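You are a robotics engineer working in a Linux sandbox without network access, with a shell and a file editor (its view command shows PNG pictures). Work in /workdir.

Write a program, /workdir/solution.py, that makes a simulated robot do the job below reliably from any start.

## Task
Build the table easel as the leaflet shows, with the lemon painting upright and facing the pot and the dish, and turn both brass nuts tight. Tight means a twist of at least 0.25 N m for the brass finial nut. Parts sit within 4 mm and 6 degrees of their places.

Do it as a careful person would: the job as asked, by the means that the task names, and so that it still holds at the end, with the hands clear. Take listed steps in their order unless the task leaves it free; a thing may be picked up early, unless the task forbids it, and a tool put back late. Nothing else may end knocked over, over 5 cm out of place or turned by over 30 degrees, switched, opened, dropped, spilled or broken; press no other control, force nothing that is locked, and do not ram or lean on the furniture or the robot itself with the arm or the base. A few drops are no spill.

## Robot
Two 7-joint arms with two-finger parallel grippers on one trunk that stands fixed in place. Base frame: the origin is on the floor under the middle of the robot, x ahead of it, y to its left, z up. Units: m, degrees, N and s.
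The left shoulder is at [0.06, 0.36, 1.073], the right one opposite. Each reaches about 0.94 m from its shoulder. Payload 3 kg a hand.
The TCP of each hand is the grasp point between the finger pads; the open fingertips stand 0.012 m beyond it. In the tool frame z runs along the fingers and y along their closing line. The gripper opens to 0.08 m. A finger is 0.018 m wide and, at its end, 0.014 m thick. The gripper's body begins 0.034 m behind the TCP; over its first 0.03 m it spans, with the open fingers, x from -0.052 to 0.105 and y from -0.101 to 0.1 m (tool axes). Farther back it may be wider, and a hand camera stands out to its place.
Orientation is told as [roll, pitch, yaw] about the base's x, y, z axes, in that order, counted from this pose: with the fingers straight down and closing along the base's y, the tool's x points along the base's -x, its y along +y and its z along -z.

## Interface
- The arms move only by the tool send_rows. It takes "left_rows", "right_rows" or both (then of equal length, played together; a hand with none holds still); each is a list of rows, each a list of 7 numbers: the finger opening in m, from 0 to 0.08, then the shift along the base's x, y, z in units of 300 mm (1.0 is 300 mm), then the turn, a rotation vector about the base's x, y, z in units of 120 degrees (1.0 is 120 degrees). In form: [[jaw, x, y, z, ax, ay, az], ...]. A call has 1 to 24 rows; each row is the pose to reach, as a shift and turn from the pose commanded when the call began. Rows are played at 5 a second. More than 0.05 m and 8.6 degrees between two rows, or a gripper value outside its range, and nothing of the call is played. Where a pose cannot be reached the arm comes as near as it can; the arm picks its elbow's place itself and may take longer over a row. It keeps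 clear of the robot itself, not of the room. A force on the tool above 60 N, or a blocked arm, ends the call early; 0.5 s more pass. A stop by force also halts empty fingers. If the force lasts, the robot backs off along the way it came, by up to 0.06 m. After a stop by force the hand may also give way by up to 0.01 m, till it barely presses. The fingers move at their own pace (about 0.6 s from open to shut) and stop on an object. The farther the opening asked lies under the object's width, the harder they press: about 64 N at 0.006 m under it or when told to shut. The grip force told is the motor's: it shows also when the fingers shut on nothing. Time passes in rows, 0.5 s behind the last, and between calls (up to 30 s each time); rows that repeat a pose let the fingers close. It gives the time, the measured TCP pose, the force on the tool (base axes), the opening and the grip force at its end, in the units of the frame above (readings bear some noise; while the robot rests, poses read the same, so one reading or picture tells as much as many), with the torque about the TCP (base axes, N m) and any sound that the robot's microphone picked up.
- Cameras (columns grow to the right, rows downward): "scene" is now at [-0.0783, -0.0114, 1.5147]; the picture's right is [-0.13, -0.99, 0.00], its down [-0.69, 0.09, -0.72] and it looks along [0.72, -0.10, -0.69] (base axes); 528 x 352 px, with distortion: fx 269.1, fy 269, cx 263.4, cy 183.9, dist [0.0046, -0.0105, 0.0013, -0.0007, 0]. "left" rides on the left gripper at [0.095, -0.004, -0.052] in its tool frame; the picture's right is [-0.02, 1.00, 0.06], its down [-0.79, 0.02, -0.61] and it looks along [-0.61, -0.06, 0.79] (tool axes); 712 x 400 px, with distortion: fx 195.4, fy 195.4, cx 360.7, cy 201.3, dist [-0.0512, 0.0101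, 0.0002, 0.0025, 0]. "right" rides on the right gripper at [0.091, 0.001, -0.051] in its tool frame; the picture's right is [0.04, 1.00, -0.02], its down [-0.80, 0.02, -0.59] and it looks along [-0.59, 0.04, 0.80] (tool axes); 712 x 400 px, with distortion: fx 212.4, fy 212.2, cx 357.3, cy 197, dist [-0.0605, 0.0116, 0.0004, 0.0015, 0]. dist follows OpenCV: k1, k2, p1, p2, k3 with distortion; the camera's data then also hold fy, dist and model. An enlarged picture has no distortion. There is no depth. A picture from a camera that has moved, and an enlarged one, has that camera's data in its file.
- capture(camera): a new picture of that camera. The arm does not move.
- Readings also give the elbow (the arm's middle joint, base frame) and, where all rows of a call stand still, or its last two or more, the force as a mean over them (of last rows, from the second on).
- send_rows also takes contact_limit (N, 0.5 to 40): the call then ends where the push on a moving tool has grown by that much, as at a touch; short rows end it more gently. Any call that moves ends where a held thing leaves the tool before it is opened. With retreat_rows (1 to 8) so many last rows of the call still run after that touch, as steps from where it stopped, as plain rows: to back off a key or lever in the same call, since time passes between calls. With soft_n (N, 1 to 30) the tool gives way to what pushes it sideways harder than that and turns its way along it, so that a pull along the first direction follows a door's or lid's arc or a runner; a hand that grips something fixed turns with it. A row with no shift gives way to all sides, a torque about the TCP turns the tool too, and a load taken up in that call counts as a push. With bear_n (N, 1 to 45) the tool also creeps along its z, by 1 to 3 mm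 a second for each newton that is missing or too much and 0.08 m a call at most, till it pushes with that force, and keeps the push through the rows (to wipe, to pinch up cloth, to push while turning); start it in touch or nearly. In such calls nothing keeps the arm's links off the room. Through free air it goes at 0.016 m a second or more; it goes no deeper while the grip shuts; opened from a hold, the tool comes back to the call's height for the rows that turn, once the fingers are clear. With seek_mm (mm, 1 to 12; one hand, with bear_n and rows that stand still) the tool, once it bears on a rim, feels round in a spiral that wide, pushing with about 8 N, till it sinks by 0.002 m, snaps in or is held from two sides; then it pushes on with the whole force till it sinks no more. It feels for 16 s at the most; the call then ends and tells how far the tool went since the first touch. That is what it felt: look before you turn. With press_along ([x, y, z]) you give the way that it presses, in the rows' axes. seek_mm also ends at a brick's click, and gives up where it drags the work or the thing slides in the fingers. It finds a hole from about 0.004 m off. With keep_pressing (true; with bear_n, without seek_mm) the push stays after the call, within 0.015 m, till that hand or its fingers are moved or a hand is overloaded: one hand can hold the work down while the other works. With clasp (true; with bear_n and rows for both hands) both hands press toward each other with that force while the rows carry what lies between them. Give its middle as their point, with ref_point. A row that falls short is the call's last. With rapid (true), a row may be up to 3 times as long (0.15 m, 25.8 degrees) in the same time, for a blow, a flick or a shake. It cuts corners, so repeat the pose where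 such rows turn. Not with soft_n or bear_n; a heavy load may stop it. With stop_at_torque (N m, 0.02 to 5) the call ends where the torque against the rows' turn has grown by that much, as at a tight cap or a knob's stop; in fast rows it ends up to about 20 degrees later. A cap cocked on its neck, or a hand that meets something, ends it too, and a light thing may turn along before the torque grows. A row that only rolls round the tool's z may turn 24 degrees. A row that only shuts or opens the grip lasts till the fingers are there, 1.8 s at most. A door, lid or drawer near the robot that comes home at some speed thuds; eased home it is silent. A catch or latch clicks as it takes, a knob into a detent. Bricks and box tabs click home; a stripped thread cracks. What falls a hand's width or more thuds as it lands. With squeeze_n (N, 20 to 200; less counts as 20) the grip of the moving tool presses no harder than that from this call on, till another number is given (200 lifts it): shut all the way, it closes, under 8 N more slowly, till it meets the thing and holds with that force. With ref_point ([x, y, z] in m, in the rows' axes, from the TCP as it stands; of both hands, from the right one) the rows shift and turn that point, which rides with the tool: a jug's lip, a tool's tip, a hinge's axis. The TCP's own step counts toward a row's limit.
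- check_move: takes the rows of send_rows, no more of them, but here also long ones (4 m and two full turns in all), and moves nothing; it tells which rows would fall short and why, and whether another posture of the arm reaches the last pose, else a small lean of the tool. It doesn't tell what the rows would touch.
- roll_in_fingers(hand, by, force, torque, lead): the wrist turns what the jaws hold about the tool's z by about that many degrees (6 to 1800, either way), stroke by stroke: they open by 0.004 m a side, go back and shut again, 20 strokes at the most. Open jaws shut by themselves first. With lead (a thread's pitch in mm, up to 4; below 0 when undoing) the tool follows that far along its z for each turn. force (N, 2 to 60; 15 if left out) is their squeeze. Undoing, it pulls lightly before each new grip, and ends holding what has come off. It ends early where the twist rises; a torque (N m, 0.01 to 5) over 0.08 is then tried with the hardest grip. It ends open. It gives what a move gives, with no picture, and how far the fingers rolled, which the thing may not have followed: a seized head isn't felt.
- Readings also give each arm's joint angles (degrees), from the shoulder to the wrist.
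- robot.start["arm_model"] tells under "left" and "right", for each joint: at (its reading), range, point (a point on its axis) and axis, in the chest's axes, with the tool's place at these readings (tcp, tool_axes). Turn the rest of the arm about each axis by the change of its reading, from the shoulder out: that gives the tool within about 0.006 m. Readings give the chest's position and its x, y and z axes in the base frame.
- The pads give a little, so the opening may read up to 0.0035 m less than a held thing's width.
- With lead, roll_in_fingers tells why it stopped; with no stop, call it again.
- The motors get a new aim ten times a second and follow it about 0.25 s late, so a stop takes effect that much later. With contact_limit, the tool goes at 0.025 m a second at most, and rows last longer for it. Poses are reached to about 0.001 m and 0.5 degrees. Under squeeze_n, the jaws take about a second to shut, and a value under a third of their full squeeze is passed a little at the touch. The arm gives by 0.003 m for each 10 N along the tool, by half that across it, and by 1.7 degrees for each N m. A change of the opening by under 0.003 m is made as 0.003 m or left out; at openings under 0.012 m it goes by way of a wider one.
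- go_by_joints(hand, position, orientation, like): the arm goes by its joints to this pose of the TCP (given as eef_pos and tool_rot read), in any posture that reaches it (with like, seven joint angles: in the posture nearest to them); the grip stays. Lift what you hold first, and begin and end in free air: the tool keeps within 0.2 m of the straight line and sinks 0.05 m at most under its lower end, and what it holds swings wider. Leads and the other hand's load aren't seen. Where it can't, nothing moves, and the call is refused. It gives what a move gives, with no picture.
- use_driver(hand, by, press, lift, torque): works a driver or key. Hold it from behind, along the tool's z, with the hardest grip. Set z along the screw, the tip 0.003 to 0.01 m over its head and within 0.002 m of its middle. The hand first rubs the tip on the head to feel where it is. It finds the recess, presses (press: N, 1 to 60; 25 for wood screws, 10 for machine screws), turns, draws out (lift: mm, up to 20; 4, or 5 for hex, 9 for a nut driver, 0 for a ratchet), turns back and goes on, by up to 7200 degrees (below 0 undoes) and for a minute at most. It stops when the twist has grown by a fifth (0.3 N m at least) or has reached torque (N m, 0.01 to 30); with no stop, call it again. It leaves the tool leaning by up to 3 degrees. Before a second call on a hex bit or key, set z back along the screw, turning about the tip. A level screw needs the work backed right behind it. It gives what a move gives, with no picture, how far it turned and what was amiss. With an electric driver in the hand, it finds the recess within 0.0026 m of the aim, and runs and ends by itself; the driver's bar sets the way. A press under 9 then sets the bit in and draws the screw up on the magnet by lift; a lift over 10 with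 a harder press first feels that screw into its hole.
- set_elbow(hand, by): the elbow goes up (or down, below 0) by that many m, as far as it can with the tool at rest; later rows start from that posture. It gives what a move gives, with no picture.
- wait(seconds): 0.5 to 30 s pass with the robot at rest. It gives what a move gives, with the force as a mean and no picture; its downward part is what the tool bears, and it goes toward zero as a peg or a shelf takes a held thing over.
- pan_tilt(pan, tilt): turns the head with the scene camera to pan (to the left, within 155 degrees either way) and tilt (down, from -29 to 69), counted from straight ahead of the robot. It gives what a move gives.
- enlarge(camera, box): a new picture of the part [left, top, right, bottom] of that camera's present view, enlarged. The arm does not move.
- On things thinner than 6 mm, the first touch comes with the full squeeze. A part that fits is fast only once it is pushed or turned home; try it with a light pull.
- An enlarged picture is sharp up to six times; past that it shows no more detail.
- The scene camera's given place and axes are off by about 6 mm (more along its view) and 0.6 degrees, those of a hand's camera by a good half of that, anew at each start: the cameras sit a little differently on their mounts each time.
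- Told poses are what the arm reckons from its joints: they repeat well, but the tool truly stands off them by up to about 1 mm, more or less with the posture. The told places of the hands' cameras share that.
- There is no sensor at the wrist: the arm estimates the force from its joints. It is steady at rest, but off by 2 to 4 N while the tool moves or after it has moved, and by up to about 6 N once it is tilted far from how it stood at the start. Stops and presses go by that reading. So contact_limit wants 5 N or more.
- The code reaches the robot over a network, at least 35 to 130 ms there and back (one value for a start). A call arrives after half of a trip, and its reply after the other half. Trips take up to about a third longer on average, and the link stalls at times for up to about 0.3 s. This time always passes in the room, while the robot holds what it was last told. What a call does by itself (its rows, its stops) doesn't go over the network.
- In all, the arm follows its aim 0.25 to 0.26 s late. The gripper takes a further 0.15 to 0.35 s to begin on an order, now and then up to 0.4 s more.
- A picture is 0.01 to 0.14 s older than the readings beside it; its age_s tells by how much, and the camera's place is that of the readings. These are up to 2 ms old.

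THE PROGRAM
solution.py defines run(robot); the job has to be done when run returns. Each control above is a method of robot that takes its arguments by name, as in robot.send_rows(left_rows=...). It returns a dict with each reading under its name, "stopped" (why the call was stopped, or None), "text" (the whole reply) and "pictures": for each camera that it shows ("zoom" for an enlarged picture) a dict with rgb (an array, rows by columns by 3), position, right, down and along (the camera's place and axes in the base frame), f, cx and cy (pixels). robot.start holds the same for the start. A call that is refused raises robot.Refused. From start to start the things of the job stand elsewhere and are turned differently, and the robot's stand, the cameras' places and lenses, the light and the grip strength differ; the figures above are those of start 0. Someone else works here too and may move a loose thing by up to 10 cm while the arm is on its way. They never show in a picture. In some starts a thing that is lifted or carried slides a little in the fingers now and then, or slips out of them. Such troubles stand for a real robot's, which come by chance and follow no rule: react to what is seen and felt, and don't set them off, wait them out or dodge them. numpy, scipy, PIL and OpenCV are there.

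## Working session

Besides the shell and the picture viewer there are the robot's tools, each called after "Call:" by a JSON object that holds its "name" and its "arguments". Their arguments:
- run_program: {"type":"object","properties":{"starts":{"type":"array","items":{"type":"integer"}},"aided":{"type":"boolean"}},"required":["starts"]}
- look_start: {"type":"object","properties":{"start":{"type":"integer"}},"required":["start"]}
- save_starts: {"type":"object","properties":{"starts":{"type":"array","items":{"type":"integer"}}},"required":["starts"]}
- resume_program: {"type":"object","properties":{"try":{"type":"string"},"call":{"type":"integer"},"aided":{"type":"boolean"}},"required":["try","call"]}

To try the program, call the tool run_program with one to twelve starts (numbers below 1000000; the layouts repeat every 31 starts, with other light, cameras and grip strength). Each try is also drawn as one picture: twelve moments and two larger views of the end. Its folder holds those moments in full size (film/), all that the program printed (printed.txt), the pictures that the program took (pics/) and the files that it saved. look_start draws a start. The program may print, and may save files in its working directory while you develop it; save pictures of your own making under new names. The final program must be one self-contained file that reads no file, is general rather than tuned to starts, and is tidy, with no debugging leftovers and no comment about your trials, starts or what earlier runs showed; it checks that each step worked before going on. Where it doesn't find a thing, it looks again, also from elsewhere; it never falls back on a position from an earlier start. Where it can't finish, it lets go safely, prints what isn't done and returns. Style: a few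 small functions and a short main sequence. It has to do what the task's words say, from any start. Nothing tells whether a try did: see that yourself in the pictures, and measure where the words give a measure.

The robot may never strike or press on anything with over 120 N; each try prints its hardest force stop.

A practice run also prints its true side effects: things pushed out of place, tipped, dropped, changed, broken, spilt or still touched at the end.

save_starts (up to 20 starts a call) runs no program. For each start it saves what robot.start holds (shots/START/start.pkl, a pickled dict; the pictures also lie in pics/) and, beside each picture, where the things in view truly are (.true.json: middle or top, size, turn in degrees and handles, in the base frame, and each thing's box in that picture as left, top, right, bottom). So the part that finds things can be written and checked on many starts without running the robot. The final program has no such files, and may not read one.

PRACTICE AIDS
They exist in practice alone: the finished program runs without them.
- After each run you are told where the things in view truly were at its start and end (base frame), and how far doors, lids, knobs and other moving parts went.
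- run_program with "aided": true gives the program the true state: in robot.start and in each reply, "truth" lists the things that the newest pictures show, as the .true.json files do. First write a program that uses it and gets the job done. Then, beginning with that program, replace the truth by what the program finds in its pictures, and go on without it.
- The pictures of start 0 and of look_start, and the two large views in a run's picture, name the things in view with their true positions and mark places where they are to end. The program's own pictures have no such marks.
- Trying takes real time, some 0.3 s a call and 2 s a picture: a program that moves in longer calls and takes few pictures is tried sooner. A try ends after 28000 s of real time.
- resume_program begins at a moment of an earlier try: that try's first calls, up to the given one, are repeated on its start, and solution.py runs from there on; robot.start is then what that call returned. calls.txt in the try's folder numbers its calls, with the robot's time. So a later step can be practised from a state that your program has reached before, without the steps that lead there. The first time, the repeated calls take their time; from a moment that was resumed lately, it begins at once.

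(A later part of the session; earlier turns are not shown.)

```bash
cd /workdir && cat src/d_fit.py src/e_find.py
```

```text
# ---------------------------------------------------------------- fitting models to pictures

VIEW_SPREAD = np.repeat([0.4 * MM, 0.06], 3)
MOUNT_SPREAD = np.repeat([4 * MM, 0.5], 3)
SCALE_SPREAD = 0.04


class Body:
    """A part: its model, the size of a model's mm, its pose on what carries it, and how far it may be off."""

    def __init__(self, kind, pose, scale):
        self.kind, self.shape, self.scale = kind, SHAPES[kind], scale
        self.carrier, self.offset = None, pose
        self.pivot, self.spread = pose[:3, 3], np.zeros((6, 6))

    @property
    def pose(self):
        return self.carrier.pose @ self.offset if self.carrier else self.offset

    @pose.setter
    def pose(self, pose):
        self.offset = inv(self.carrier.pose) @ pose if self.carrier else pose

    def ride_on(self, carrier):
        self.carrier, self.pose = carrier, self.pose

    def doubt(self, mm, degrees, pivot=None, axes=None):
        """Set the spread of the pose, along and about the axes (the part's own, if none are given)."""
        axes = (self.pose if axes is None else axes)[:3, :3]
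        self.pivot = at(self.pose) if pivot is None else pivot
        self.spread = np.zeros((6, 6))
        self.spread[:3, :3] = axes * np.asarray(mm) * MM
        self.spread[3:, 3:] = axes * np.asarray(degrees)
        return self

    def frame(self, x=0.0, y=0.0, z=0.0):
        """The pose of a point of the model."""
        return self.pose @ shift(x * self.scale, y * self.scale, z * self.scale)

    def point(self, x=0.0, y=0.0, z=0.0):
        return at(self.pose, np.array([x, y, z]) * self.scale)

    def local(self, points):
        return (points - self.pose[:3, 3]) @ self.pose[:3, :3] / self.scale

    def corners(self):
        return at(self.pose, self.shape.corners * self.scale)

    def copy(self, pose=None):
        return Body(self.kind, self.pose if pose is None else pose, self.scale)

    def middle(self):
        return self.point(*self.shape.middle)

    def clearance(self, other):
        """About how far the other body's edges keep outside this one."""
        relative = inv(self.pose) @ other.pose
        points = at(relative, other.shape.wire * other.scale).T / self.scale
        return self.scale * min((normals @ points - offsets[:, None]).max(0).min()
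                                for normals, offsets in self.shape.solids)

    def nears(self, other, gap):
        distance = np.linalg.norm(self.middle() - other.middle())
        return (distance < self.shape.radius * self.scale + other.shape.radius * other.scale + gap
                and (other.clearance(self) < gap or self.clearance(other) < gap))

    def hides(self, eye, points, margin):
        """Which points lie behind this body, grown by the margin (mm)."""
        start = self.local(eye)
        rays = self.local(points) - start
        hidden = np.zeros(len(points), bool)
        for normals, offsets in self.shape.solids:
            rate = normals @ rays.T + 1e-9
            reach = (offsets + margin - normals @ start)[:, None] / rate
            enter = np.where(rate < 0, reach, 0).max(0)
            leave = np.where(rate >= 0, reach, 1).min(0)
            hidden |= enter < np.minimum(leave, 1)
        return hidden

    def outline(self, view, others=()):
        """The edges of this body, and of all that rides on it."""
        group = [self, *(other for other in others if other.carrier is self)]
        return tuple(map(np.concatenate, zip(*(body.edges_in(view, others) for body in group))))

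    def edges_in(self, view, others):
        """The edge points that a view shows: place, pixel, pixel normal and pixels moved per m."""
        points, tangent, normal1, normal2, bevel, smooth = np.split(self.shape.edges, [3, 6, 9, 12, 13], 1)
        sight = unit(self.local(view.eye) - points)
        facing = np.c_[(sight * normal1).sum(1), (sight * normal2).sum(1)]
        rim = (facing.max(1) > 0) & (facing.min(1) <= 0)
        seen = np.where(smooth[:, 0] > 0, rim, rim | (facing.min(1) > 0.12))
        both = normal1 + normal2
        out = unit(np.cross(tangent, sight))
        out = np.where(rim[:, None], out * np.sign((out * both).sum(1, keepdims=True)), unit(both))
        points = points + bevel * (out - both / (1 + (normal1 * normal2).sum(1, keepdims=True)))
        points, tangent = at(self.pose, points[seen] * self.scale), tangent[seen] @ self.pose[:3, :3].T
        keep = view.shows(points) & ~self.hides(view.eye, points, -0.6)
        for other in (*others, *view.blinds):
            if other is not self and keep.any():
                keep[keep] = ~other.hides(view.eye, points[keep], 0.4)
        _, spaced = np.unique(view.project(points[keep]) // 4 @ [1, 1000], return_index=True)
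        points, tangent = points[keep][spaced], tangent[keep][spaced]
        pixels = view.project(points)
        rates = np.stack([view.project(points + axis * 1e-5) - pixels for axis in (X, Y, Z)], 2) * 1e5
        normals = unit(np.einsum('nij,nj->ni', rates, tangent))[:, ::-1] * [1, -1]
        return points, pixels, normals, np.einsum('ni,nij->nj', normals, rates)


def clear(bodies, obstacles, gap):
    return not any(body.nears(other, gap) for body in bodies for other in obstacles)


class View:
    """An undistorted picture, with the camera's pose and the arms that stand in it."""

    def __init__(self, picture, camera, blinds=()):
        self.camera, self.blinds = camera, blinds
        self.rgb = cv2.GaussianBlur(np.asarray(picture['rgb'], np.float32), (0, 0), 0.7)
        self.focal, self.centre = picture['f'], np.array([picture['cx'], picture['cy']])
        self.size = np.array(self.rgb.shape[1::-1])
        self.told = shift(*picture['position'])
        self.told[:3, :3] = np.c_[picture['right'], picture['down'], picture['along']]
        self.pose = self.told @ camera.mount

    @property
    def eye(self):
        return self.pose[:3, 3]

    def error(self):
        return step_to(np.eye(4), inv(self.told @ self.camera.mount) @ self.pose)

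    def project(self, points):
        local = (points - self.eye) @ self.pose[:3, :3]
        return local[..., :2] / np.maximum(local[..., 2:], 1e-3) * self.focal + self.centre

    def shows(self, points, border=3):
        pixels = self.project(points)
        return ((pixels > border) & (pixels < self.size - 1 - border)).all(-1)

    def on_level(self, pixels, height):
        """Where the rays through the pixels meet a level plane."""
        flat = (np.asarray(pixels) - self.centre) / self.focal
        rays = flat @ self.pose[:3, :2].T + self.pose[:3, 2]
        return self.eye + rays * (height - self.eye[2]) / np.minimum(rays[..., 2:], -1e-3)

    def colours(self, pixels, image=None):
        return cv2.remap(self.rgb if image is None else image, pixels.astype(np.float32), None,
                         cv2.INTER_LINEAR, borderMode=cv2.BORDER_REPLICATE)

    def contrast(self, pixels, normals, radius):
        """The strength (0 to 1) of edges at each pixel's distance along the normals."""
        line = pixels[:, None] + normals[:, None] * np.arange(-radius - 1, radius + 2)[:, None]
        tangents = (normals[:, ::-1] * [1, -1])[:, None]
        strip = np.array([self.colours(line + tangents * k) for k in (-2, -1, 0, 1, 2)])
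        gain = 0.5 / np.sqrt(cv2.blur(strip[2], (21, 1), borderType=cv2.BORDER_REPLICATE)[:, 1:-1] + 10)
        changes = gain * np.array([(strip[:, :, 2:] - strip[:, :, :-2]).mean(0), (strip[3:] - strip[:2]).sum(0)[:, 1:-1] / 3])
        across, along = np.linalg.norm(changes - 0.5 * changes.mean(3, keepdims=True), axis=3)
        return across / (across + 0.35) * np.clip(1 - 4 * (along / (across + 0.05)) ** 2, 0, 1)


def motion_rates(points, rates, pivot):
    """Pixels moved per m of shift and per degree of turn about the pivot."""
    return np.c_[rates, np.radians(np.cross(points - pivot, rates))]


def search(body, views, others=(), leeway=1):
    """Move the body to where, within its doubt, its outline lies on the strongest edges."""
    tables, spread = [], body.spread * leeway
    for view in views:
        points, pixels, normals, rates = body.outline(view, others)
        if len(points):
            rates = motion_rates(points, rates, body.pivot) @ spread
            radius = int(np.clip(3 * np.linalg.norm(rates, axis=1).max(), 6, 120))
            tables.append((rates, view.contrast(pixels, normals, radius) ** 2, radius))
    if not tables:
        return
    stacked = np.vstack([rates for rates, _, _ in tables])
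    _, gains, directions = np.linalg.svd(np.vstack([stacked / np.sqrt(len(stacked)), np.eye(6)]), False)
    random = np.random.default_rng(0)
    steps = np.vstack([np.zeros(6), random.normal(size=(1500, 6))])
    for blur in np.geomspace(max(gains[0] / 5, 1.5), 1, 6):
        scores = -0.002 * (steps ** 2).sum(1)
        for rates, table, radius in tables:
            table = cv2.GaussianBlur(cv2.dilate(table, np.ones((1, int(blur) | 1))), (0, 1), blur * 0.7)
            index = np.clip(np.rint(steps @ rates.T).astype(int) + radius, 0, 2 * radius)
            scores += table[np.arange(len(table)), index].sum(1) / len(stacked)
        best = steps[np.argsort(-scores)[:30]]
        jitter = random.normal(size=(600, 6)) * np.minimum(0.6 * blur / gains, 0.5) @ directions
        steps = np.vstack([best, np.repeat(best, 20, axis=0) + jitter])
    body.pose = moved(body.pose, spread @ best[0], body.pivot)


def match(body, view, others, radius):
    """For each point of the outline: how many pixels off the nearest clear edge lies, and its strength."""
    points, pixels, normals, rates = body.outline(view, others)
    if not len(points):
        return points, rates, np.zeros(0), np.zeros(0)
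    table = view.contrast(pixels, normals, radius + 1)
    before, here, after = table[:, :-2], table[:, 1:-1], table[:, 2:]
    offsets = np.arange(-radius, radius + 1)
    peaks = here * (here >= before) * (here > after)
    best = np.arange(len(points)), (peaks * np.exp(-(offsets / radius) ** 2)).argmax(1)
    fraction = (after - before)[best] / np.maximum(2 * (2 * here - before - after)[best], 1e-6)
    return points, rates, offsets[best[1]] + np.clip(fraction, -0.5, 0.5), peaks[best]


def agreement(body, views, others=()):
    """The share of the body's outline that lies on edges in the pictures."""
    found = [match(body, view, others, 3) for view in views]
    hits = np.concatenate([(np.abs(offset) < 1.6) * np.clip(strength * 5 - 0.6, 0, 1)
                           for _, _, offset, strength in found])
    return hits.sum() / max(len(hits), 20)


def refine(bodies, views, others=(), calibrate=False, radii=(6, 4, 3, 3, 2)):
    """Least squares on the bodies' poses and the views' small errors; to calibrate, on mounts and scale too."""
    cameras = list(dict.fromkeys(view.camera for view in views)) if calibrate else []
    blocks = {key: slice(6 * i, 6 * i + 6) for i, key in enumerate([*bodies, *views, *cameras])}
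    total = np.concatenate([np.zeros(6 * len(bodies)), *(view.error() / VIEW_SPREAD for view in views),
                            *(step_to(np.eye(4), camera.mount) / MOUNT_SPREAD for camera in cameras), [0]])
    for radius in radii:
        normal, right = np.eye(len(total)), -total
        for body, view in itertools.product(bodies, views):
            points, rates, offset, strength = match(body, view, {*bodies, *others}, radius)
            rows = np.zeros((len(points), len(total)))
            rows[:, blocks[body]] = motion_rates(points, rates, body.pivot) @ body.spread
            own = -motion_rates(points, rates, view.eye) @ np.kron(np.eye(2), view.pose[:3, :3])
            rows[:, blocks[view]] = own * VIEW_SPREAD
            if calibrate:
                rows[:, blocks[view.camera]] = own * MOUNT_SPREAD
                rows[:, -1] = ((points - at(body.pose)) * rates).sum(1) * SCALE_SPREAD
            weight = strength ** 2 / (1 + (offset / (0.3 * radius)) ** 2) ** 2
            normal, right = normal + rows.T * weight @ rows, right + rows.T @ (weight * offset)
        step = np.linalg.solve(normal, right)
        total = total + step
        for body in bodies:
            body.pose = moved(body.pose, body.spread @ step[blocks[body]], body.pivot)
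            body.scale *= 1 + step[-1] * SCALE_SPREAD
        for view in views:
            change = step[blocks[view.camera]] * MOUNT_SPREAD if calibrate else 0
            view.pose = view.pose @ moved(np.eye(4), step[blocks[view]] * VIEW_SPREAD + change)
        for camera in cameras:
            camera.mount = camera.mount @ moved(np.eye(4), step[blocks[camera]] * MOUNT_SPREAD)


# ---------------------------------------------------------------- finding parts

CELL = 2 * MM
SEEN = 0.5        # the share of a part's outline that has to show where the part is said to be
SURE = 0.7        # the share that ends a search
GLIMPSED = 0.3    # the same from close by, where faint edges are blurred


def edge_maps(views, grid, height):
    """How clearly the views agree on an edge in each cell of a level plane, for 12 directions."""
    points = np.dstack([grid, np.full(grid.shape[:2], height)]).astype(np.float32)
    total, count = 0, 1
    for view in views:
        flat = np.sqrt(view.colours(view.project(points)) + 10)
        flat -= 0.5 * flat.mean(2, keepdims=True)
        doubled = ((cv2.Sobel(flat, -1, 1, 0) - 1j * cv2.Sobel(flat, -1, 0, 1)) ** 2).sum(2)
        seen = view.shows(points, 5)
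        total, count = total + seen * doubled / (np.abs(doubled) + 4), count + seen
    return [(total / count * np.exp(-2j * np.radians(15 * k))).real.clip(0).astype(np.float32) for k in range(12)]


def candidates(body, views, area, count, slack=1):
    """Copies of the body in the likeliest poses that it takes by sliding and turning within the area."""
    points, tangent, normal1, normal2, _, smooth = np.split(body.shape.edges, [3, 6, 9, 12, 13], 1)
    sharp = (smooth[:, 0] == 0) | (normal1 @ body.pose[2, :3] * (normal2 @ body.pose[2, :3]) <= 0)
    points, tangent = at(body.pose, points * body.scale), tangent @ body.pose[:3, :3].T
    chosen = np.random.default_rng(0).permutation(np.flatnonzero(sharp & (np.abs(tangent[:, 2]) < 0.05)))[:90]
    heights = points[chosen, 2].round(3)
    directions = np.degrees(np.arctan2(tangent[chosen, 1], tangent[chosen, 0]))
    arms = points[chosen] - body.point()
    reach = int(np.linalg.norm(arms[:, :2], axis=1).max() / CELL) + 1
    rows, columns = (np.ptp(area, axis=0) / CELL).astype(int)
    grid = area.min(0) + (np.moveaxis(np.indices((rows + 2 * reach, columns + 2 * reach)), 0, 2) - reach) * CELL
    maps = {height: [cv2.GaussianBlur(m, (0, 0), 0.6 * slack) for m in edge_maps(views, grid, height)]
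            for height in set(heights)}
    found, period = [], 360 // len(ALIKE[body.kind]) if tilt_of(body.pose) < 10 else 360
    for first in range(0, period, 90):
        best, best_yaw = np.zeros((2, rows, columns), np.float32)
        for yaw in np.arange(first, min(first + 90, period), min(15, np.degrees((1 + slack) / reach))):
            cells = np.rint(at(turn(Z * yaw), arms)[:, :2] / CELL).astype(int) + reach
            score = sum(maps[height][round((direction + yaw) / 15) % 12][i:i + rows, j:j + columns]
                        for height, direction, (i, j) in zip(heights, directions, cells))
            best_yaw[score > best], best = yaw, np.maximum(best, score)
        peaks = np.argwhere((best == cv2.dilate(best, np.ones((7, 7)))) & (best > 0))
        found += [(-best[i, j], *grid[i + reach, j + reach] - body.point()[:2], best_yaw[i, j]) for i, j in peaks]
    return [body.copy(moved(body.pose, np.array([x, y, 0, 0, 0, yaw]))) for _, x, y, yaw in sorted(found)[:count]]


def standing(body, mm, degrees=3):
    """Doubt the pose of a thing that stands on something level; an upright may lean a little."""
    lean = 0.5 * (body.kind == 'upright')
    return body.doubt(np.multiply(mm, [1, 1, 0.3]), [lean, lean, degrees], axes=np.eye(4))


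def best_of(guesses, views, others, mm=1.5, degrees=3):
    """The guess that agrees best with the pictures once it is fitted to them, and how well it does."""
    for guess in guesses:
        search(standing(guess, mm, degrees), views, others)
    return max([(None, 0), *((guess, agreement(guess, views, others)) for guess in guesses)], key=lambda x: x[1])


def face_colours(body, side, xs, zs, views, others):
    """The colours on a grid of the body's front (side -1) or back (1), in each view that shows that face."""
    points = at(body.pose, [np.array([x, side * body.shape.corners[:, 1].max(), z]) * body.scale for x in xs for z in zs])
    return [view.colours(view.project(points[None]))[0] for view in views
            if side * unit(view.eye - points[0]) @ body.pose[:3, 1] > 0.25 and view.shows(points).all()
            and not any(other.hides(view.eye, points, 0).any() for other in (*others, *view.blinds))]


def orient_upright(upright, views, others):
    """Turn an upright's model so that its cross hole lies where the pictures show a dark spot."""
    def spot(angle):
        turned, levels = upright.copy(upright.pose @ turn(Z * angle)), PEG_LEVEL + np.array([-10, 0, 10])
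        return np.mean([0, *(np.log((below + above).sum() / hole.sum() / 2) for side in (-1, 1)
                             for below, hole, above in face_colours(turned, side, [0], levels, views, others))])
    upright.pose = upright.pose @ turn(Z * max((0, 90), key=spot))


def orient_painting(painting, views, others):
    """Turn the painting's model so that its front is the face with the lemons, not the plain one."""
    votes = sum(side if np.log((colours[:, 2] + 10) / (colours[:, 0] + 10)).std() > 0.22 else -side for side in (-1, 1)
                for colours in face_colours(painting, side, range(-48, 49, 3), range(26, 80, 3), views, others))
    painting.pose = painting.pose @ turn(Z * (180 if votes > 0 else 0))
```

```bash
cd /workdir && cat src/f_hand.py src/g_plan.py src/h_bench.py
```

```text
# ---------------------------------------------------------------- the robot

DOWN = np.diag([-1.0, 1.0, -1.0, 1.0])
UPPER_ARM, FOREARM = 0.3266, 0.3928
STRETCH = 0.706    # from the shoulder to the wrist, at most
TWIST = 158        # of the last joint, either way from the middle of its range
OVERBEND = 13      # of the wrist, past straight
FLANGE = 0.207     # from the TCP back to the wrist's height
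TIP = 0.012        # of the fingers, beyond the TCP
EMPTY = 0.002      # the opening of fingers that hold nothing, at most
ARM_GAP = 0.025    # kept between the two arms


class Trouble(Exception):
    """A step did not work."""


def tool_pose(point, heading=0.0, lean=(0.0, 0.0, 0.0)):
    """Fingers down and turned to the heading, then leant by a level rotation vector."""
    return shift(*point) @ turn(lean) @ turn(Z * heading) @ DOWN


class Camera:
    """A camera on the head or on a hand, and how it truly sits on its mount."""

    def __init__(self, robot, name, carrier=lambda: np.eye(4)):
        self.robot, self.name, self.carrier, self.mount = robot, name, carrier, np.eye(4)
        self.lens = robot.capture(camera=name)['pictures'][name]
        self.offset = inv(carrier()) @ View(self.lens, self).told

    def zoom(self, points, margin, blinds):
        """An enlarged picture round these points."""
        local = at(inv(self.carrier() @ self.offset @ self.mount), np.atleast_2d(points))
        depth = np.maximum(local[:, 2:], 0.03)
        flat = np.clip(np.vstack([(local[:, :2] + sign * margin) / depth for sign in (-1, 1)]), -1.6, 1.6)
        square = (flat ** 2).sum(1, keepdims=True)
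        k1, k2 = self.lens['dist'][:2]
        pixels = flat * (1 + k1 * square + k2 * square ** 2) * self.lens['f'] + [self.lens['cx'], self.lens['cy']]
        size = np.array(self.lens['rgb'].shape[1::-1]) - 1
        low, high = np.clip(pixels.min(0), 0, size), np.clip(pixels.max(0), 0, size)
        half = size / 2 * np.clip(((high - low) / size).max(), 1 / 6, 1)
        middle = np.clip((low + high) / 2, half, size - half)
        reply = self.robot.enlarge(camera=self.name, box=np.r_[middle - half, middle + half].tolist())
        return View(reply['pictures']['zoom'], self, blinds)


class Hand:
    """One arm with its gripper and camera, and the part that it holds."""

    def __init__(self, robot, name):
        self.robot, self.name = robot, name
        self.side = 1 if name == 'left' else -1
        self.shoulder = np.array([0.06, 0.36 * self.side, 1.073])
        self.home = tool_pose([0.54, 0.33 * self.side, 1.18])
        self.jaw, self.part = 0.08, None
        self.note(robot.start)
        self.camera = Camera(robot, name, lambda: self.pose)

    @property
    def grip(self):
        return inv(self.part.offset)

    def wrist(self, poses):
        """For poses of the tool: the wrist's place, and the last joint's turn from the middle of its range."""
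        across, along = poses[..., :3, 0], poses[..., :3, 2]
        flange = poses[..., :3, 3] - FLANGE * along
        back = unit(np.cross(np.cross(along, self.shoulder - 0.25 * Z - flange), along))
        twist = np.degrees(np.arctan2((np.cross(across, back) * along).sum(-1), (across * back).sum(-1)))
        return flange + 0.088 * back, wrap(self.side * twist + 45)

    def elbow(self, wrist):
        reach = wrist - self.shoulder
        length = np.linalg.norm(reach, axis=-1, keepdims=True)
        along = (UPPER_ARM ** 2 - FOREARM ** 2 + length ** 2) / (2 * length)
        rise = np.sqrt(np.maximum(UPPER_ARM ** 2 - along ** 2, 0))
        return self.shoulder + along * unit(reach) + rise * unit(Z - unit(reach) * unit(reach)[..., 2:])

    def strain(self, poses):
        """How awkward poses are for the arm; infinite where it can't reach them or its elbow nears the wall."""
        wrist, twist = self.wrist(poses)
        elbow = self.elbow(wrist)
        tucked_in = elbow[..., 1] < 0.368 + 0.25 * np.maximum(elbow[..., 0] - 0.12, 0)
        to_flange = unit(poses[..., :3, 3] - FLANGE * poses[..., :3, 2] - wrist)
        bend = np.degrees(np.arcsin((unit(wrist - elbow) * to_flange).sum(-1).clip(-1, 1)))
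        spare = np.min([(STRETCH - np.linalg.norm(wrist - self.shoulder, axis=-1)) / 0.04,
                        (TWIST - abs(twist)) / 40, (bend + OVERBEND) / 25], axis=0)
        lean = np.degrees(np.arccos(np.clip(-poses[..., 2, 2], -1, 1)))
        strain = (lean / 30) ** 2 + 2 * (1 - spare).clip(0) ** 2 + abs(twist - 30) / 400
        return np.where((spare > 0) & (lean < 67) & tucked_in, strain, np.inf)

    def bodies(self, pose=None, width=None):
        """Fingers, gripper and forearm, as they stand or as they would."""
        pose, width = self.pose if pose is None else pose, self.width if width is None else width
        wrist, _ = self.wrist(pose)
        along = unit(self.elbow(wrist) - wrist)
        inward = self.side * unit(np.cross(wrist - at(pose), pose[:3, 2]))
        forearm = shift(*wrist)
        forearm[:3, 0] = unit(np.cross(inward, along))
        forearm[:3, 1:3] = np.c_[np.cross(along, forearm[:3, 0]), along]
        fingers = [Body('finger', pose @ turn(Z * angle) @ shift(0, width / 2), MM) for angle in (0, 180)]
        return [*fingers, Body('gripper', pose, MM), Body('forearm', forearm, MM)]

    def note(self, reply, aim=None):
        """Take in a reply; tell what kept the arm from its aim, if anything did."""
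        roll, pitch, yaw = reply[self.name + '_tool_rot']
        self.pose = shift(*reply[self.name + '_eef_pos']) @ turn(Z * yaw) @ turn(Y * pitch) @ turn(X * roll) @ DOWN
        self.width, self.force, self.torque = (reply[f'{self.name}_{key}'] for key in ('width', 'ft_force', 'torque'))
        amiss = reply.get('stopped') or ('out of reach' if 'as far as the arm can' in reply.get('text', '') else None)
        self.aim = self.pose if amiss or aim is None else aim
        return amiss

    def play(self, poses, **options):
        for first in range(0, len(poses), 24):
            batch = poses[first:first + 24]
            rows = [[self.jaw, *step_to(self.aim, pose) / np.repeat([0.3, 120], 3)] for pose in batch]
            reply = self.robot.send_rows(**{self.name + '_rows': np.array(rows).tolist()}, **options)
            amiss = self.note(reply, None if 'bear_n' in options else batch[-1])
            if self.part and self.width < EMPTY:
                raise Trouble(f'the {self.part.kind} slipped out of the fingers')
            if amiss:
                return amiss
        return None

    def follow(self, poses, **options):
        amiss = self.play(poses, **options)
        if amiss:
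            raise Trouble(f'{self.name} hand: {amiss}')

    def move(self, goal, mm=15, **options):
        self.follow(between(self.aim, goal, mm, 6), **options)

    def feel(self, goal, newtons=7):
        """Go gently toward the pose; tell if something was touched on the way."""
        return bool(self.play(between(self.aim, goal, 2, 2), contact_limit=newtons))

    def ease_up(self):
        """Stop pressing down."""
        for _ in range(5):
            if self.force[2] > 7:
                self.play([shift(0, 0, 0.45 * MM * self.force[2]) @ self.aim] * 3)
                self.aim = self.pose

    def open(self, jaw):
        if self.part:
            self.part.ride_on(None)
        self.jaw, self.part = float(np.clip(jaw, 0, 0.08)), None
        self.play([self.aim] * 3)

    def shut_on(self, part, width):
        self.open(0)
        if not max(width - 4 * MM, EMPTY) < self.width < width + 2 * MM:
            raise Trouble(f'the fingers missed the {part.kind}')
        self.part = part
        part.ride_on(self)
# ---------------------------------------------------------------- planning

BAR_GRIPS = (0, 180), [(x, 0, z) for x in (0, 15, -15, 30, -30, 45, -45) for z in (14.3, 17.3)]
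# For each kind: the tool's headings on it and the places of the TCP, best first.
GRIPS = {
    'base': ((90, 270), [(-4.5, -59, 9)]),
    'upright': (SQUARE, [(0, 0, 186), (0, 0, 165)]),
    'brace': (SQUARE, [(0, 13, 17.3), (0, 8, 18), (0, 18, 17), (0, 0, 24), (0, -12, 33)]),
    'peg': (SQUARE, [(0, y, z) for y in (-15, 2) for z in (10, 11.8, 12.4, 13)]),
    'ledge': BAR_GRIPS, 'clamp': BAR_GRIPS, 'rail': BAR_GRIPS,
    'painting': ((0, 180), [(x, 0, 85) for x in (0, 15, -15)]),
    'nut': (ROUND, [(0, 0, 14.3), (0, 0, 17.3)]),
    'pot': (ROUND, [(0, 0, 34)]),
    'dish': (ROUND, [(0, 0, 20), (0, 0, 23)]),
}
BACK = shift(0, 0, -0.045)    # where the hand pauses before and after a grip, in its own frame
LIFT = shift(0, 0, 0.04)
HAIR = 0.6 * MM
Hold = namedtuple('Hold', 'cost hand grip pose')


def grips_of(part, suits=lambda grip: True):
    """Poses of the tool in the part's frame, and how little each is liked."""
    headings, places = GRIPS[part.kind]
    options = [(shift(*np.multiply(place, part.scale)) @ turn(Z * heading) @ turn(Y * lean) @ DOWN, 0.1 * rank)
               for rank, place in enumerate(places) for heading in headings for lean in range(-65, 66, 5)]
    options = [(grip, dislike) for grip, dislike in options
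               if suits(grip) and abs(at(inv(grip), part.shape.middle * part.scale)[1]) < 5 * MM
               and not Body('gripper', part.pose @ grip, MM).nears(part, HAIR)]
    return tuple(map(np.array, zip(*options)))


def width_of(part, grip):
    return (WEB if part.kind == 'base' else np.ptp(part.shape.corners @ grip[:3, 1])) * part.scale


class Site:
    """The poses that a part may have at one place, its way out of there, and what stands around."""

    def __init__(self, pose, obstacles, turns=(0,), way=LIFT):
        self.poses = np.array([pose @ turn(Z * angle) for angle in turns])
        self.obstacles = sorted(obstacles, key=lambda body: np.linalg.norm(body.middle() - at(pose)))
        self.way, self.known = way, {}

    def allows(self, hand, tool, width, room):
        key = hand, round(width, 3), room, (tool.round(4) + 0).tobytes()
            poses = np.array([tool, tool @ BACK, self.way @ tool])
            self.known[key] = np.isfinite(hand.strain(poses)).all() and all(
                clear(arm[:2], self.obstacles, HAIR) and clear(arm[2:], self.obstacles, room + HAIR)
                for arm in (hand.bodies(pose, width + 2 * room) for pose in poses))


def best_hold(hands, part, grips, first, second):
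    """The easiest hand and grip that suit both sites, with the part's pose at the second; or None."""
    grips, dislike = grips
    costs = np.array([[dislike + tight + hand.strain(first.poses[0] @ grips) + hand.strain(second.poses[:, None] @ grips)
                       for hand in hands] for tight in (0, 1.5)])
    order = np.argsort(costs, axis=None)[:np.isfinite(costs).sum()]
    for tight, index, variant, number in zip(*np.unravel_index(order, costs.shape)):
        hand, grip, pose = hands[index], grips[number], second.poses[variant]
        sizes = width_of(part, grip), 2 * MM if tight else 6 * MM
        if first.allows(hand, first.poses[0] @ grip, *sizes) and second.allows(hand, pose @ grip, *sizes):
            return Hold(costs[tight, index, variant, number], hand, grip, pose)
    return None


def coordinates(hand, pose):
    """Place, heading and lean of the tool, with the heading counted the way that the wrist can turn."""
    lean = unit(np.cross(Z, -pose[:3, 2])) * tilt_of(pose @ DOWN)
    outward = at(pose) - hand.shoulder
    middle = np.degrees(np.arctan2(outward[1], outward[0])) - 45 * hand.side
    return np.r_[at(pose), middle + wrap(yaw_of(turn(-lean) @ pose @ DOWN) - middle), lean]


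def stretch(start, end, mm):
    change = end - start
    count = int(max(np.linalg.norm(change[:3]) / (mm * MM), (abs(change[3]) + np.linalg.norm(change[4:])) / 8)) + 2
    return [tool_pose(stop[:3], stop[3], stop[4:]) for stop in np.linspace(start, end, count)]


def route(hand, goal, obstacles, other_arm):
    """Poses that take the hand and its load up, across and down to the goal, clear of everything; or None."""
    def loaded(pose):
        load = [hand.part.copy(pose @ inv(hand.grip))] if hand.part else []
        return hand.bodies(pose, max(hand.width, hand.jaw)) + load

    def free(poses, gap):
        return all(clear(bodies, obstacles, gap) and clear(bodies, other_arm, gap + ARM_GAP) for bodies in map(loaded, poses))

    ends = np.array([coordinates(hand, hand.aim), coordinates(hand, goal)])
    for rise, pull in sorted(itertools.product(np.arange(0, 0.5, 0.04), (0, 0.1, 0.3, 0.6)), key=np.array([3, 1]).dot):
        vias = ends.copy()
        vias[:, :2] += pull * ([0.54, 0.24 * hand.side] - ends[:, :2])
        vias[:, 2] = np.maximum(ends[:, 2], ends[:, 2].min() + rise)
        up, across, down = stretch(ends[0], vias[0], 25)[1:], stretch(*vias, 40), stretch(vias[1], ends[1], 25)
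        if np.isfinite(hand.strain(np.array(across + down))).all() and free(across, 0.018) and free(up + down, 0):
            return up + across + down
    return None
# ---------------------------------------------------------------- what is where

AREA = rect(0.62, 1.16, 0.74, 0.02)    # what the arms can reach of the table
HALVES = [rect(0.55, 0.62, 0.75, y) for y in (0.28, -0.26)]
KIT = ['rack', 'painting', 'ledge', 'clamp', 'rail', 'upright', 'upright', 'brace', 'brace',
       'dish', 'pot', 'nut', 'nut', 'peg', 'peg']
IN_RACK = {'upright': (27.5, 33, 5), 'brace': (27.5, -25, 30)}
IN_STAND = 4
TOPPLED = {'upright': [X * 90], 'brace': [Y * 90, Y * -90], 'nut': [X * 90], 'pot': [X * 90]}


class Bench:
    """The robot's hands and cameras, and all that is known of the table and the things on it."""

    def __init__(self, robot):
        self.hands = [Hand(robot, name) for name in ('left', 'right')]
        robot.pan_tilt(pan=0, tilt=43)
        self.head = Camera(robot, 'scene')
        self.things, self.missing, self.fitted = [], [], {}
        self.level, self.scale = 0.74, 0.965 * MM

    def the(self, kind):
        return next(body for body in self.things if body.kind == kind)

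    def besides(self, *bodies):
        return [body for body in self.things if body not in bodies]

    def other(self, hand):
        return self.hands[self.hands[0] is hand]

    def easel(self):
        return [self.the('base'), *self.fitted.values()]

    def loose(self):
        return [body for body in self.besides(*self.easel()) if body.kind in KIT and not body.carrier]

    def lose(self, *bodies):
        self.things = self.besides(*bodies)
        self.fitted = {step: body for step, body in self.fitted.items() if body not in bodies}
        self.missing += [body.kind for body in bodies]

    def on_table(self, kind, toppled=(0, 0, 0)):
        body = Body(kind, turn(toppled), self.scale)
        return body.copy(shift(0, 0, self.level - body.corners()[:, 2].min()) @ body.pose)

    def way(self, hand, goal):
        return route(hand, goal, self.besides(hand.part), self.other(hand).bodies())

    def travel(self, hand, goal):
        if apart(hand.aim, goal, 1, 1) > 1:
            poses = self.way(hand, goal)
            if not poses:
                raise Trouble(f'the {hand.name} hand has no clear way')
            hand.follow(poses)

    def go_home(self):
        for hand in sorted(self.hands, key=lambda hand: not self.way(hand, hand.home)):
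            self.travel(hand, hand.home)
            if not hand.part and hand.jaw < 0.08:
                hand.open(0.08)

    def look(self, camera, points, margin=0.015):
        blinds = [body for hand in self.hands for body in hand.bodies()[:2 if hand.camera is camera else 4]]
        return camera.zoom(points, margin, blinds)

    def look_round(self):
        """Views of the whole table, more of them each time."""
        def halves(camera):
            return [self.look(camera, np.c_[half, [self.level] * 4], 0) for half in HALVES]

        self.go_home()
        views = halves(self.head)
        yield views
        views = views + [view for hand in self.hands for view in halves(hand.camera)]
        yield views
        for hand in self.hands:
            self.travel(hand, tool_pose([0.7, 0.25 * hand.side, 1.18], -90 * hand.side, X * 10 * hand.side))
            views = views + halves(hand.camera)
            self.travel(hand, hand.home)
        yield views


def guesses(bench, kind, views):
    """Where a thing may be, batch by batch: in the rack, standing on the table, toppled."""
    if kind in IN_RACK and 'rack' not in bench.missing:
        seats = [bench.the('rack').frame(*np.multiply(IN_RACK[kind], [x, y, 1])) for x in (-1, 1) for y in (-1, 1)]
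        yield [Body(kind, seat @ turn(Z * angle), bench.scale) for seat in seats for angle in (0, 180)]
    for toppled in (0 * Z, *TOPPLED.get(kind, ())):
        model = bench.on_table(kind, toppled)
        model.pose = model.frame(0, 0, IN_STAND * (kind == 'painting'))
        yield candidates(model, views, AREA, 150)


def find(bench, kind, views):
    """Add a missing thing where the views show it."""
    def has_room(body):
        solid = [other for other in bench.things if other.kind not in ('stand', 'leaflet')
                 and not (other.kind == 'rack' and kind in IN_RACK)]
        return clear([body], solid, -2 * MM) and all(np.linalg.norm(body.middle() - other.middle()) > 0.015 for other in solid)

    body, score = None, 0
    for batch in guesses(bench, kind, views):
        best = best_of(list(itertools.islice(filter(has_room, batch), 8)), views, bench.things)
        body, score = max((body, score), best, key=lambda each: each[1])
        if score > SURE:
            break
    if score > SEEN:
        if kind == 'upright':
            orient_upright(body, views, bench.things)
        if kind == 'painting':
            bench.things = [thing for thing in bench.things if thing.kind != 'stand']
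            orient_painting(body, views, bench.things)
            bench.things.append(Body('stand', body.frame(0, 0, -IN_STAND), bench.scale))
        bench.things.append(body)
        bench.missing.remove(kind)


def find_base(bench, views):
    """Find the base in each view, and from that the kit's scale, the table's height and how the cameras sit."""
    model, from_head = bench.on_table('base'), [view for view in views if view.camera is bench.head]
    base, _ = best_of(candidates(model, from_head, AREA, 8, 3), from_head, (), [12, 12, 40], 2)
    for view in views:
        seeming = base.copy().doubt(16, [0.3, 0.3, 1])
        search(seeming, [view])
        view.pose = base.pose @ inv(seeming.pose) @ view.pose
    refine([base.doubt(30, [0, 0, 2])], [view for view in views if agreement(base, [view]) > 0.7], (), True)
    for view in views:
        view.pose = view.told @ view.camera.mount
    if agreement(base, views) < 0.7:
        raise Trouble('the base is not to be seen')
    bench.things, bench.scale, bench.level = [base], base.scale, base.corners()[:, 2].min()


def find_room(bench, views):
    """Find the table by its near right corner, and the leaflet by its foot."""
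    model = Body('table', shift(0, 0, bench.level), MM)
    ahead = [body for body in candidates(model, views, rect(0.3, 0.5, 0.5, -0.42), 40, 3) if body.pose[0, 0] > 0.9]
    table, _ = best_of(ahead[:4], views, (), [3, 3, 0], 1)
    leaflet = candidates(Body('leaflet', model.pose, MM), views, rect(0.2, 0.5, *table.point(460, 600)[:2]), 1, 2)[0]
    leaflet.pose = leaflet.pose @ turn(Z * (0 if leaflet.pose[0, 1] > 0 else 180))
    bench.things += [table, leaflet]


def free_spots(bench, near, radius, avoid):
    """Bare places on the table for a thing of this radius, the roomy and near ones first."""
    spots = np.array([(x, y, bench.level) for x in np.arange(0.48, 0.82, 0.02) for y in np.arange(-0.5, 0.5, 0.02)])
    spots = spots[bench.the('table').local(spots)[:, :2].min(1) * MM > radius + 0.015]
    hulls = [cv2.convexHull(body.corners()[:, :2].astype(np.float32)) for body in avoid if body.kind != 'table']
    room = np.array([min(-cv2.pointPolygonTest(hull, spot[:2], True) for hull in hulls) for spot in spots]) - radius
    merit = np.minimum(room, 0.05) - 0.1 * np.linalg.norm(spots - near, axis=1) - 0.1 * spots[:, 0]
    chosen = []
    for index in np.argsort(-merit):
        if room[index] > 0.008 and all(np.linalg.norm(spots[index] - spot) > 0.07 for spot in chosen):
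            chosen.append(spots[index])
    return chosen


def touch_table(bench):
    """The table's height, as the shut fingertips feel it."""
    spot = free_spots(bench, np.array([0.55, 0, bench.level]), 0.02, bench.things)[0]
    hand = bench.hands[int(spot[1] < 0)]
    site = Site(shift(*spot), bench.things)
    poses = [tool_pose(spot + 0.03 * Z, heading * hand.side) for heading in range(0, -180, -30)]
    above = max(poses, key=lambda pose: site.allows(hand, pose, 0, 0.02))
    hand.jaw = 0
    bench.travel(hand, above)
    if not hand.feel(shift(0, 0, -0.045) @ above):
        raise Trouble('the table is not to be felt')
    level = at(hand.pose, TIP * Z)[2]
    hand.move(above @ BACK)
    return level


def survey(bench):
    """Find everything, and settle the heights and the cameras' mounts."""
    *_, views = bench.look_round()
    find_base(bench, views)
    find_room(bench, views)
    bench.missing = list(KIT)
    for kind in KIT:
        find(bench, kind, views)
    rise = touch_table(bench) - bench.level
    bench.level += rise
    for each in (*views, *bench.things):
        each.pose = shift(0, 0, rise) @ each.pose
    parts = [bench.the('base').doubt([3, 3, 0], [0, 0, 2]), *(standing(body, 3) for body in bench.loose())]
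    refine(parts, views, bench.things, True, (5, 3, 2))
    bench.scale = parts[0].scale


def review(bench):
    """Look over the table, and search from more sides for what is missing or no longer where it was."""
    base = bench.the('base')
    for views in bench.look_round():
        search(base.doubt([3, 3, 0], [0, 0, 1]), views, bench.things)
        refine([base], views, bench.things)
        gone = [body for body in (base, *bench.loose()) if agreement(body, views, bench.things) < SEEN]
        if not gone and not bench.missing:
            return
    if base in gone:
        base.pose = best_of([base.copy(), *candidates(base, views, AREA, 8, 2)], views, (), [4, 4, 0])[0].pose
        gone.remove(base)
    bench.lose(*gone)
    for kind in sorted(bench.missing, key=KIT.index):
        find(bench, kind, views)
```

```bash
cd /workdir && cat src/i_handle.py src/k_main.py
```

```text
# ---------------------------------------------------------------- handling parts

def measure(bench, bodies, views, least=GLIMPSED):
    """Fit the bodies to the views, each within its doubt, and farther afield where that fits poorly."""
    for body in bodies:
        start, fits = body.pose, []
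        for leeway in (1, 2, 3):
            body.pose = start
            search(body, views, bench.things, leeway)
            fits.append((agreement(body, views, bench.things) - 0.05 * leeway, -leeway, body.pose))
            if fits[-1][0] > SURE:
                break
        body.pose = max(fits)[2]
    refine(bodies, views, bench.things)
    for body in bodies:
        if agreement(body, views, bench.things) < least:
            raise Trouble(f'the {body.kind} is not where it should be')


def held(hand, slack=1.0):
    """The hand's part, doubted by as much as it may have slid between the pads."""
    return hand.part.doubt(np.multiply([3, 1, 3.5], slack), np.multiply([0.4, 3, 0.4], slack), at(hand.pose), hand.pose)


def widest_jaw(bench, hand, tool, part):
    """The opening that leaves the fingers as much room toward the part as toward its neighbours."""
    width = width_of(part, inv(part.pose) @ tool)
    for room in (0.01, 0.007, 0.005, 0.003):
        if clear(hand.bodies(tool, width + 3 * room)[:2], bench.besides(part), HAIR):
            return min(width + 2 * room, 0.08)
    return width + 0.004


def take(bench, hand, part, grip):
    """Look at a part again from close by, and shut the fingers on it."""
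    bench.travel(bench.other(hand), bench.other(hand).home)
    hand.jaw = 0.08
    bench.travel(hand, part.pose @ grip @ BACK)
    measure(bench, [standing(part, [4, 4, 0])], [bench.look(hand.camera, part.corners(), 0.025)], SEEN)
    tool = part.pose @ grip
    hand.jaw = widest_jaw(bench, hand, tool, part)
    hand.follow(between(hand.aim, tool @ BACK, 10, 5) + [tool @ BACK] * 3)
    if hand.feel(tool):
        raise Trouble(f'the fingers met something on their way to the {part.kind}')
    hand.shut_on(part, width_of(part, grip))


def lift(bench, part, hold):
    """Take a part up; the pads centre it between them."""
    hand, part.pose = hold.hand, hold.pose
    take(bench, hand, part, hold.grip)
    hand.move(LIFT @ hand.aim, 4)
    part.offset = shift(0, -at(inv(hand.pose), part.middle())[1]) @ part.offset


def let_go(bench, hand):
    hand.ease_up()
    hand.open(widest_jaw(bench, hand, hand.pose, hand.part) if hand.part else hand.width + 0.008)
    hand.move(hand.aim @ BACK, 8)


def set_down(bench, hand, pose):
    """Stand the held part on the table."""
    part = hand.part
    bench.travel(hand, LIFT @ pose @ hand.grip)
    measure(bench, [held(hand)], [bench.look(camera, part.corners(), 0.025) for camera in (hand.camera, bench.head)], 0)
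    hand.move(shift(0, 0, 0.02) @ pose @ hand.grip)
    if not hand.feel(shift(0, 0, -0.015) @ pose @ hand.grip) or part.point()[2] > pose[2, 3] + 0.012:
        hand.move(LIFT @ hand.aim)
        raise Trouble(f'the {part.kind} did not meet the table')
    part.pose = shift(0, 0, pose[2, 3] - part.point()[2]) @ part.pose
    let_go(bench, hand)


def bare_sites(bench, part, near, avoid=()):
    """Places where a part can stand on the table: for each spot, in each direction."""
    model = bench.on_table(part.kind)
    radius = np.linalg.norm(model.corners()[:, :2], axis=1).max()
    for spot in free_spots(bench, near, radius, [*bench.besides(part), *avoid])[:12]:
        yield [Site(upright_at([*spot[:2], 0], yaw) @ model.pose, bench.besides(part), ALIKE[part.kind]) for yaw in ROUND]


def park(bench, hand):
    """Stand the held part on the table, wherever its grip allows."""
    bench.travel(bench.other(hand), bench.other(hand).home)
    for sites in bare_sites(bench, hand.part, at(hand.pose)):
        for site in sorted(sites, key=lambda site: hand.strain(site.poses[0] @ hand.grip)):
            tool = site.poses[0] @ hand.grip
            if site.allows(hand, shift(0, 0, 0.003) @ tool, hand.width, 6 * MM) and bench.way(hand, LIFT @ tool):
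                return set_down(bench, hand, site.poses[0])
    raise Trouble(f'there is no room to put the {hand.part.kind} down')


def site_of(bench, part):
    return Site(part.pose, bench.besides(part), ALIKE[part.kind])


def put_aside(bench, part, near, avoid=(), next_hold=None):
    """Move a part to a bare place on the table, turned so that it is easy to take up again."""
    source, grips = site_of(bench, part), grips_of(part)
    for sites in bare_sites(bench, part, near, avoid):
        plans = []
        for yaw, site in zip(ROUND, sites):
            now = best_hold(bench.hands, part, grips, site, source)
            later = next_hold(site) if now and next_hold else now
            if later:
                plans.append((now.cost + later.cost, yaw, now, site.poses[0]))
        if plans:
            _, _, hold, pose = min(plans)
            lift(bench, part, hold)
            return set_down(bench, hold.hand, pose)
    raise Trouble(f'no hand can take the {part.kind} as it lies')


def lane_to(bench, goal, strain, obstacles, spared):
    """The base, step by step, on a clear way to an easy stance near the goal."""
    base, table = bench.the('base'), bench.the('table')
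    offsets = itertools.product(np.arange(-2, 6) * 0.015, np.arange(-10, 13) * 0.015, range(-40, 25, 8))
    ends = [(np.linalg.norm([2 * x, y, 0.003 * angle]), moved(goal, np.array([x, y, 0, 0, 0, angle]))) for x, y, angle in offsets]
    shares = np.linspace(0, 1, 19)[1:]
    for _, end in sorted(ends, key=lambda each: each[0] + 0.05 * strain(each[1])):
        step = step_to(base.pose, end) * [1, 1, 0, 0, 0, 1]
        easel = [body.copy(moved(body.pose, step, base.point())) for body in bench.easel()]
        if table.local(at(end))[0] > 65 and clear(easel[:1], obstacles, 0.007) and clear(easel, spared, 0.01):
            for timing in itertools.product((shares, (2 * shares).clip(0, 1), (2 * shares - 1).clip(0)), repeat=3):
                lane = [base.copy(moved(base.pose, step * [x, y, 0, 0, 0, angle])) for x, y, angle in zip(*timing)]
                if clear(lane, obstacles, 0.004):
                    return lane
    raise Trouble('there is no room to slide the base')


def slide_base(bench, goal, strain=lambda pose: 0, spared=()):
    """Clear a lane, and slide the base along it by the wood between its recesses."""
    base = bench.the('base')
    small = [body for body in bench.loose() if body.kind in ('peg', 'nut', 'pot', 'dish') and body not in spared]
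    lane = lane_to(bench, goal, strain, bench.besides(bench.the('table'), bench.the('leaflet'), *bench.easel(), *small), spared)
    path = [body.pose for body in lane]
    for body in small:
        if not clear(lane, [body], 0.009):
            put_aside(bench, body, body.point(), lane)
    around = bench.besides(*bench.easel())
    hold = best_hold(bench.hands, base, grips_of(base), site_of(bench, base), Site(path[-1], around))
    if not hold:
        raise Trouble('no hand can take the base')
    _, hand, grip, _ = hold
    take(bench, hand, base, grip)
    stops = [hand.aim, *(moved(hand.aim, step_to(hand.aim, pose @ grip) * [1, 1, 0, 0, 0, 1]) for pose in path)]
    hand.follow([pose for a, b in zip(stops, stops[1:]) for pose in between(a, b, 6, 2)], contact_limit=20)
    let_go(bench, hand)
    review(bench)
    if apart(base.pose, path[-1], 10, 5) > 1:
        raise Trouble('the base did not follow the hand')


def easy_hold(bench, part, obstacles, lean=60):
    site = Site(part.pose, obstacles)
    grips = grips_of(part, lambda grip: tilt_of(part.pose @ grip @ DOWN) < lean)
    return best_hold(bench.hands, part, grips, site, site)


def make_room(bench, part):
    """Slide the easel out of the way of the hand that is to take a part."""
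    hold = easy_hold(bench, part, bench.besides(part, *bench.easel()))
    if not hold:
        raise Trouble(f'no hand can take the {part.kind} as it lies')
    tool = part.pose @ hold.grip
    arm = [body for pose in (tool, tool @ BACK, LIFT @ LIFT @ tool) for body in hold.hand.bodies(pose, 0.08)]
    slide_base(bench, bench.the('base').pose, spared=[part, *arm])


def pull_rack(bench):
    """Draw the rack a little nearer by one of the braces in it."""
    rack = bench.the('rack')
    inside = [body for body in bench.loose() if body.kind in IN_RACK and body.nears(rack, 0)]
    for brace in (body for body in inside if body.kind == 'brace'):
        site = site_of(bench, brace)
        hold = best_hold(bench.hands, brace, grips_of(brace), site, site)
        if hold:
            _, hand, grip, _ = hold
            pull = shift(*unit((hand.shoulder - rack.point()) * [1, 1, 0]) * 0.035)
            lane = [rack.copy(pull @ rack.pose)]
            for body in bench.loose():
                if body not in (rack, *inside) and not clear(lane, [body], 0.006):
                    put_aside(bench, body, body.point(), lane)
            take(bench, hand, brace, grip)
            hand.move(pull @ hand.aim, 3, contact_limit=15)
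            let_go(bench, hand)
            for body in {rack, *inside} - {brace}:
                body.pose = pull @ body.pose
            return


# ---------------------------------------------------------------- the job

FRAME = [('upright', -1), ('upright', 1), ('brace', -1), ('brace', 1)]
MOUNT = [('peg', -1), ('peg', 1), ('ledge', 0), ('painting', 0), ('clamp', 0), ('rail', 0), ('nut', -1), ('nut', 1)]
WARE = [('dish', 0), ('pot', 0)]
TRIES = 4
TURNED = upright_at([0.62, -0.04, 0.765], -135)    # the base with its back in reach of the right hand
FACING = upright_at([0.64, -0.02, 0.765], -103)    # the base facing the robot, in reach of both hands


def brace_strain(hand, stance):
    """How hard it is for the hand to lean in from behind the base, as the braces need it."""
    behind = turn(Z * 270) @ turn(Y * -25) @ DOWN @ BACK
    return max(hand.strain(stance @ shift(side * SPAN * MM, 0.075, 0.02) @ behind) for side in (-1, 1))


def free_hands(bench):
    """After a mishap: let go of the easel, draw back, and stand what is carried on the table."""
    for hand in bench.hands:
        if hand.part and hand.part not in bench.easel() and hand.width < EMPTY:
            bench.lose(hand.part)
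            hand.open(0)
        if (not hand.part or hand.part in bench.easel()) and not clear(hand.bodies(), bench.things, 0.01):
            let_go(bench, hand)
    square_up(bench)
    for hand in bench.hands:
        if hand.part:
            park(bench, hand)


def attempt(bench, step, *details):
    """Do a step; where it fails, clear the hands, look over the table and try again."""
    for count in range(TRIES):
        try:
            if count:
                free_hands(bench)
            if step is not survey:
                review(bench)
            return step(bench, *details)
        except Trouble as trouble:
            reason = trouble
    raise reason


def run(robot):
    bench, to_do = Bench(robot), FRAME + MOUNT + WARE
    try:
        attempt(bench, survey)
        stances = (TURNED, partial(brace_strain, bench.hands[1])), (FACING,), (bench.the('base').pose,)
        for stance, steps in zip(stances, (FRAME, MOUNT, WARE)):
            attempt(bench, slide_base, *stance)
            for step in steps:
                attempt(bench, fit, *step)
                to_do.remove(step)
    except Trouble as trouble:
        print(f'Stopped: {trouble}. Not done:', ', '.join(kind for kind, _ in to_do))
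    with suppress(Trouble):
        attempt(bench, free_hands)
```

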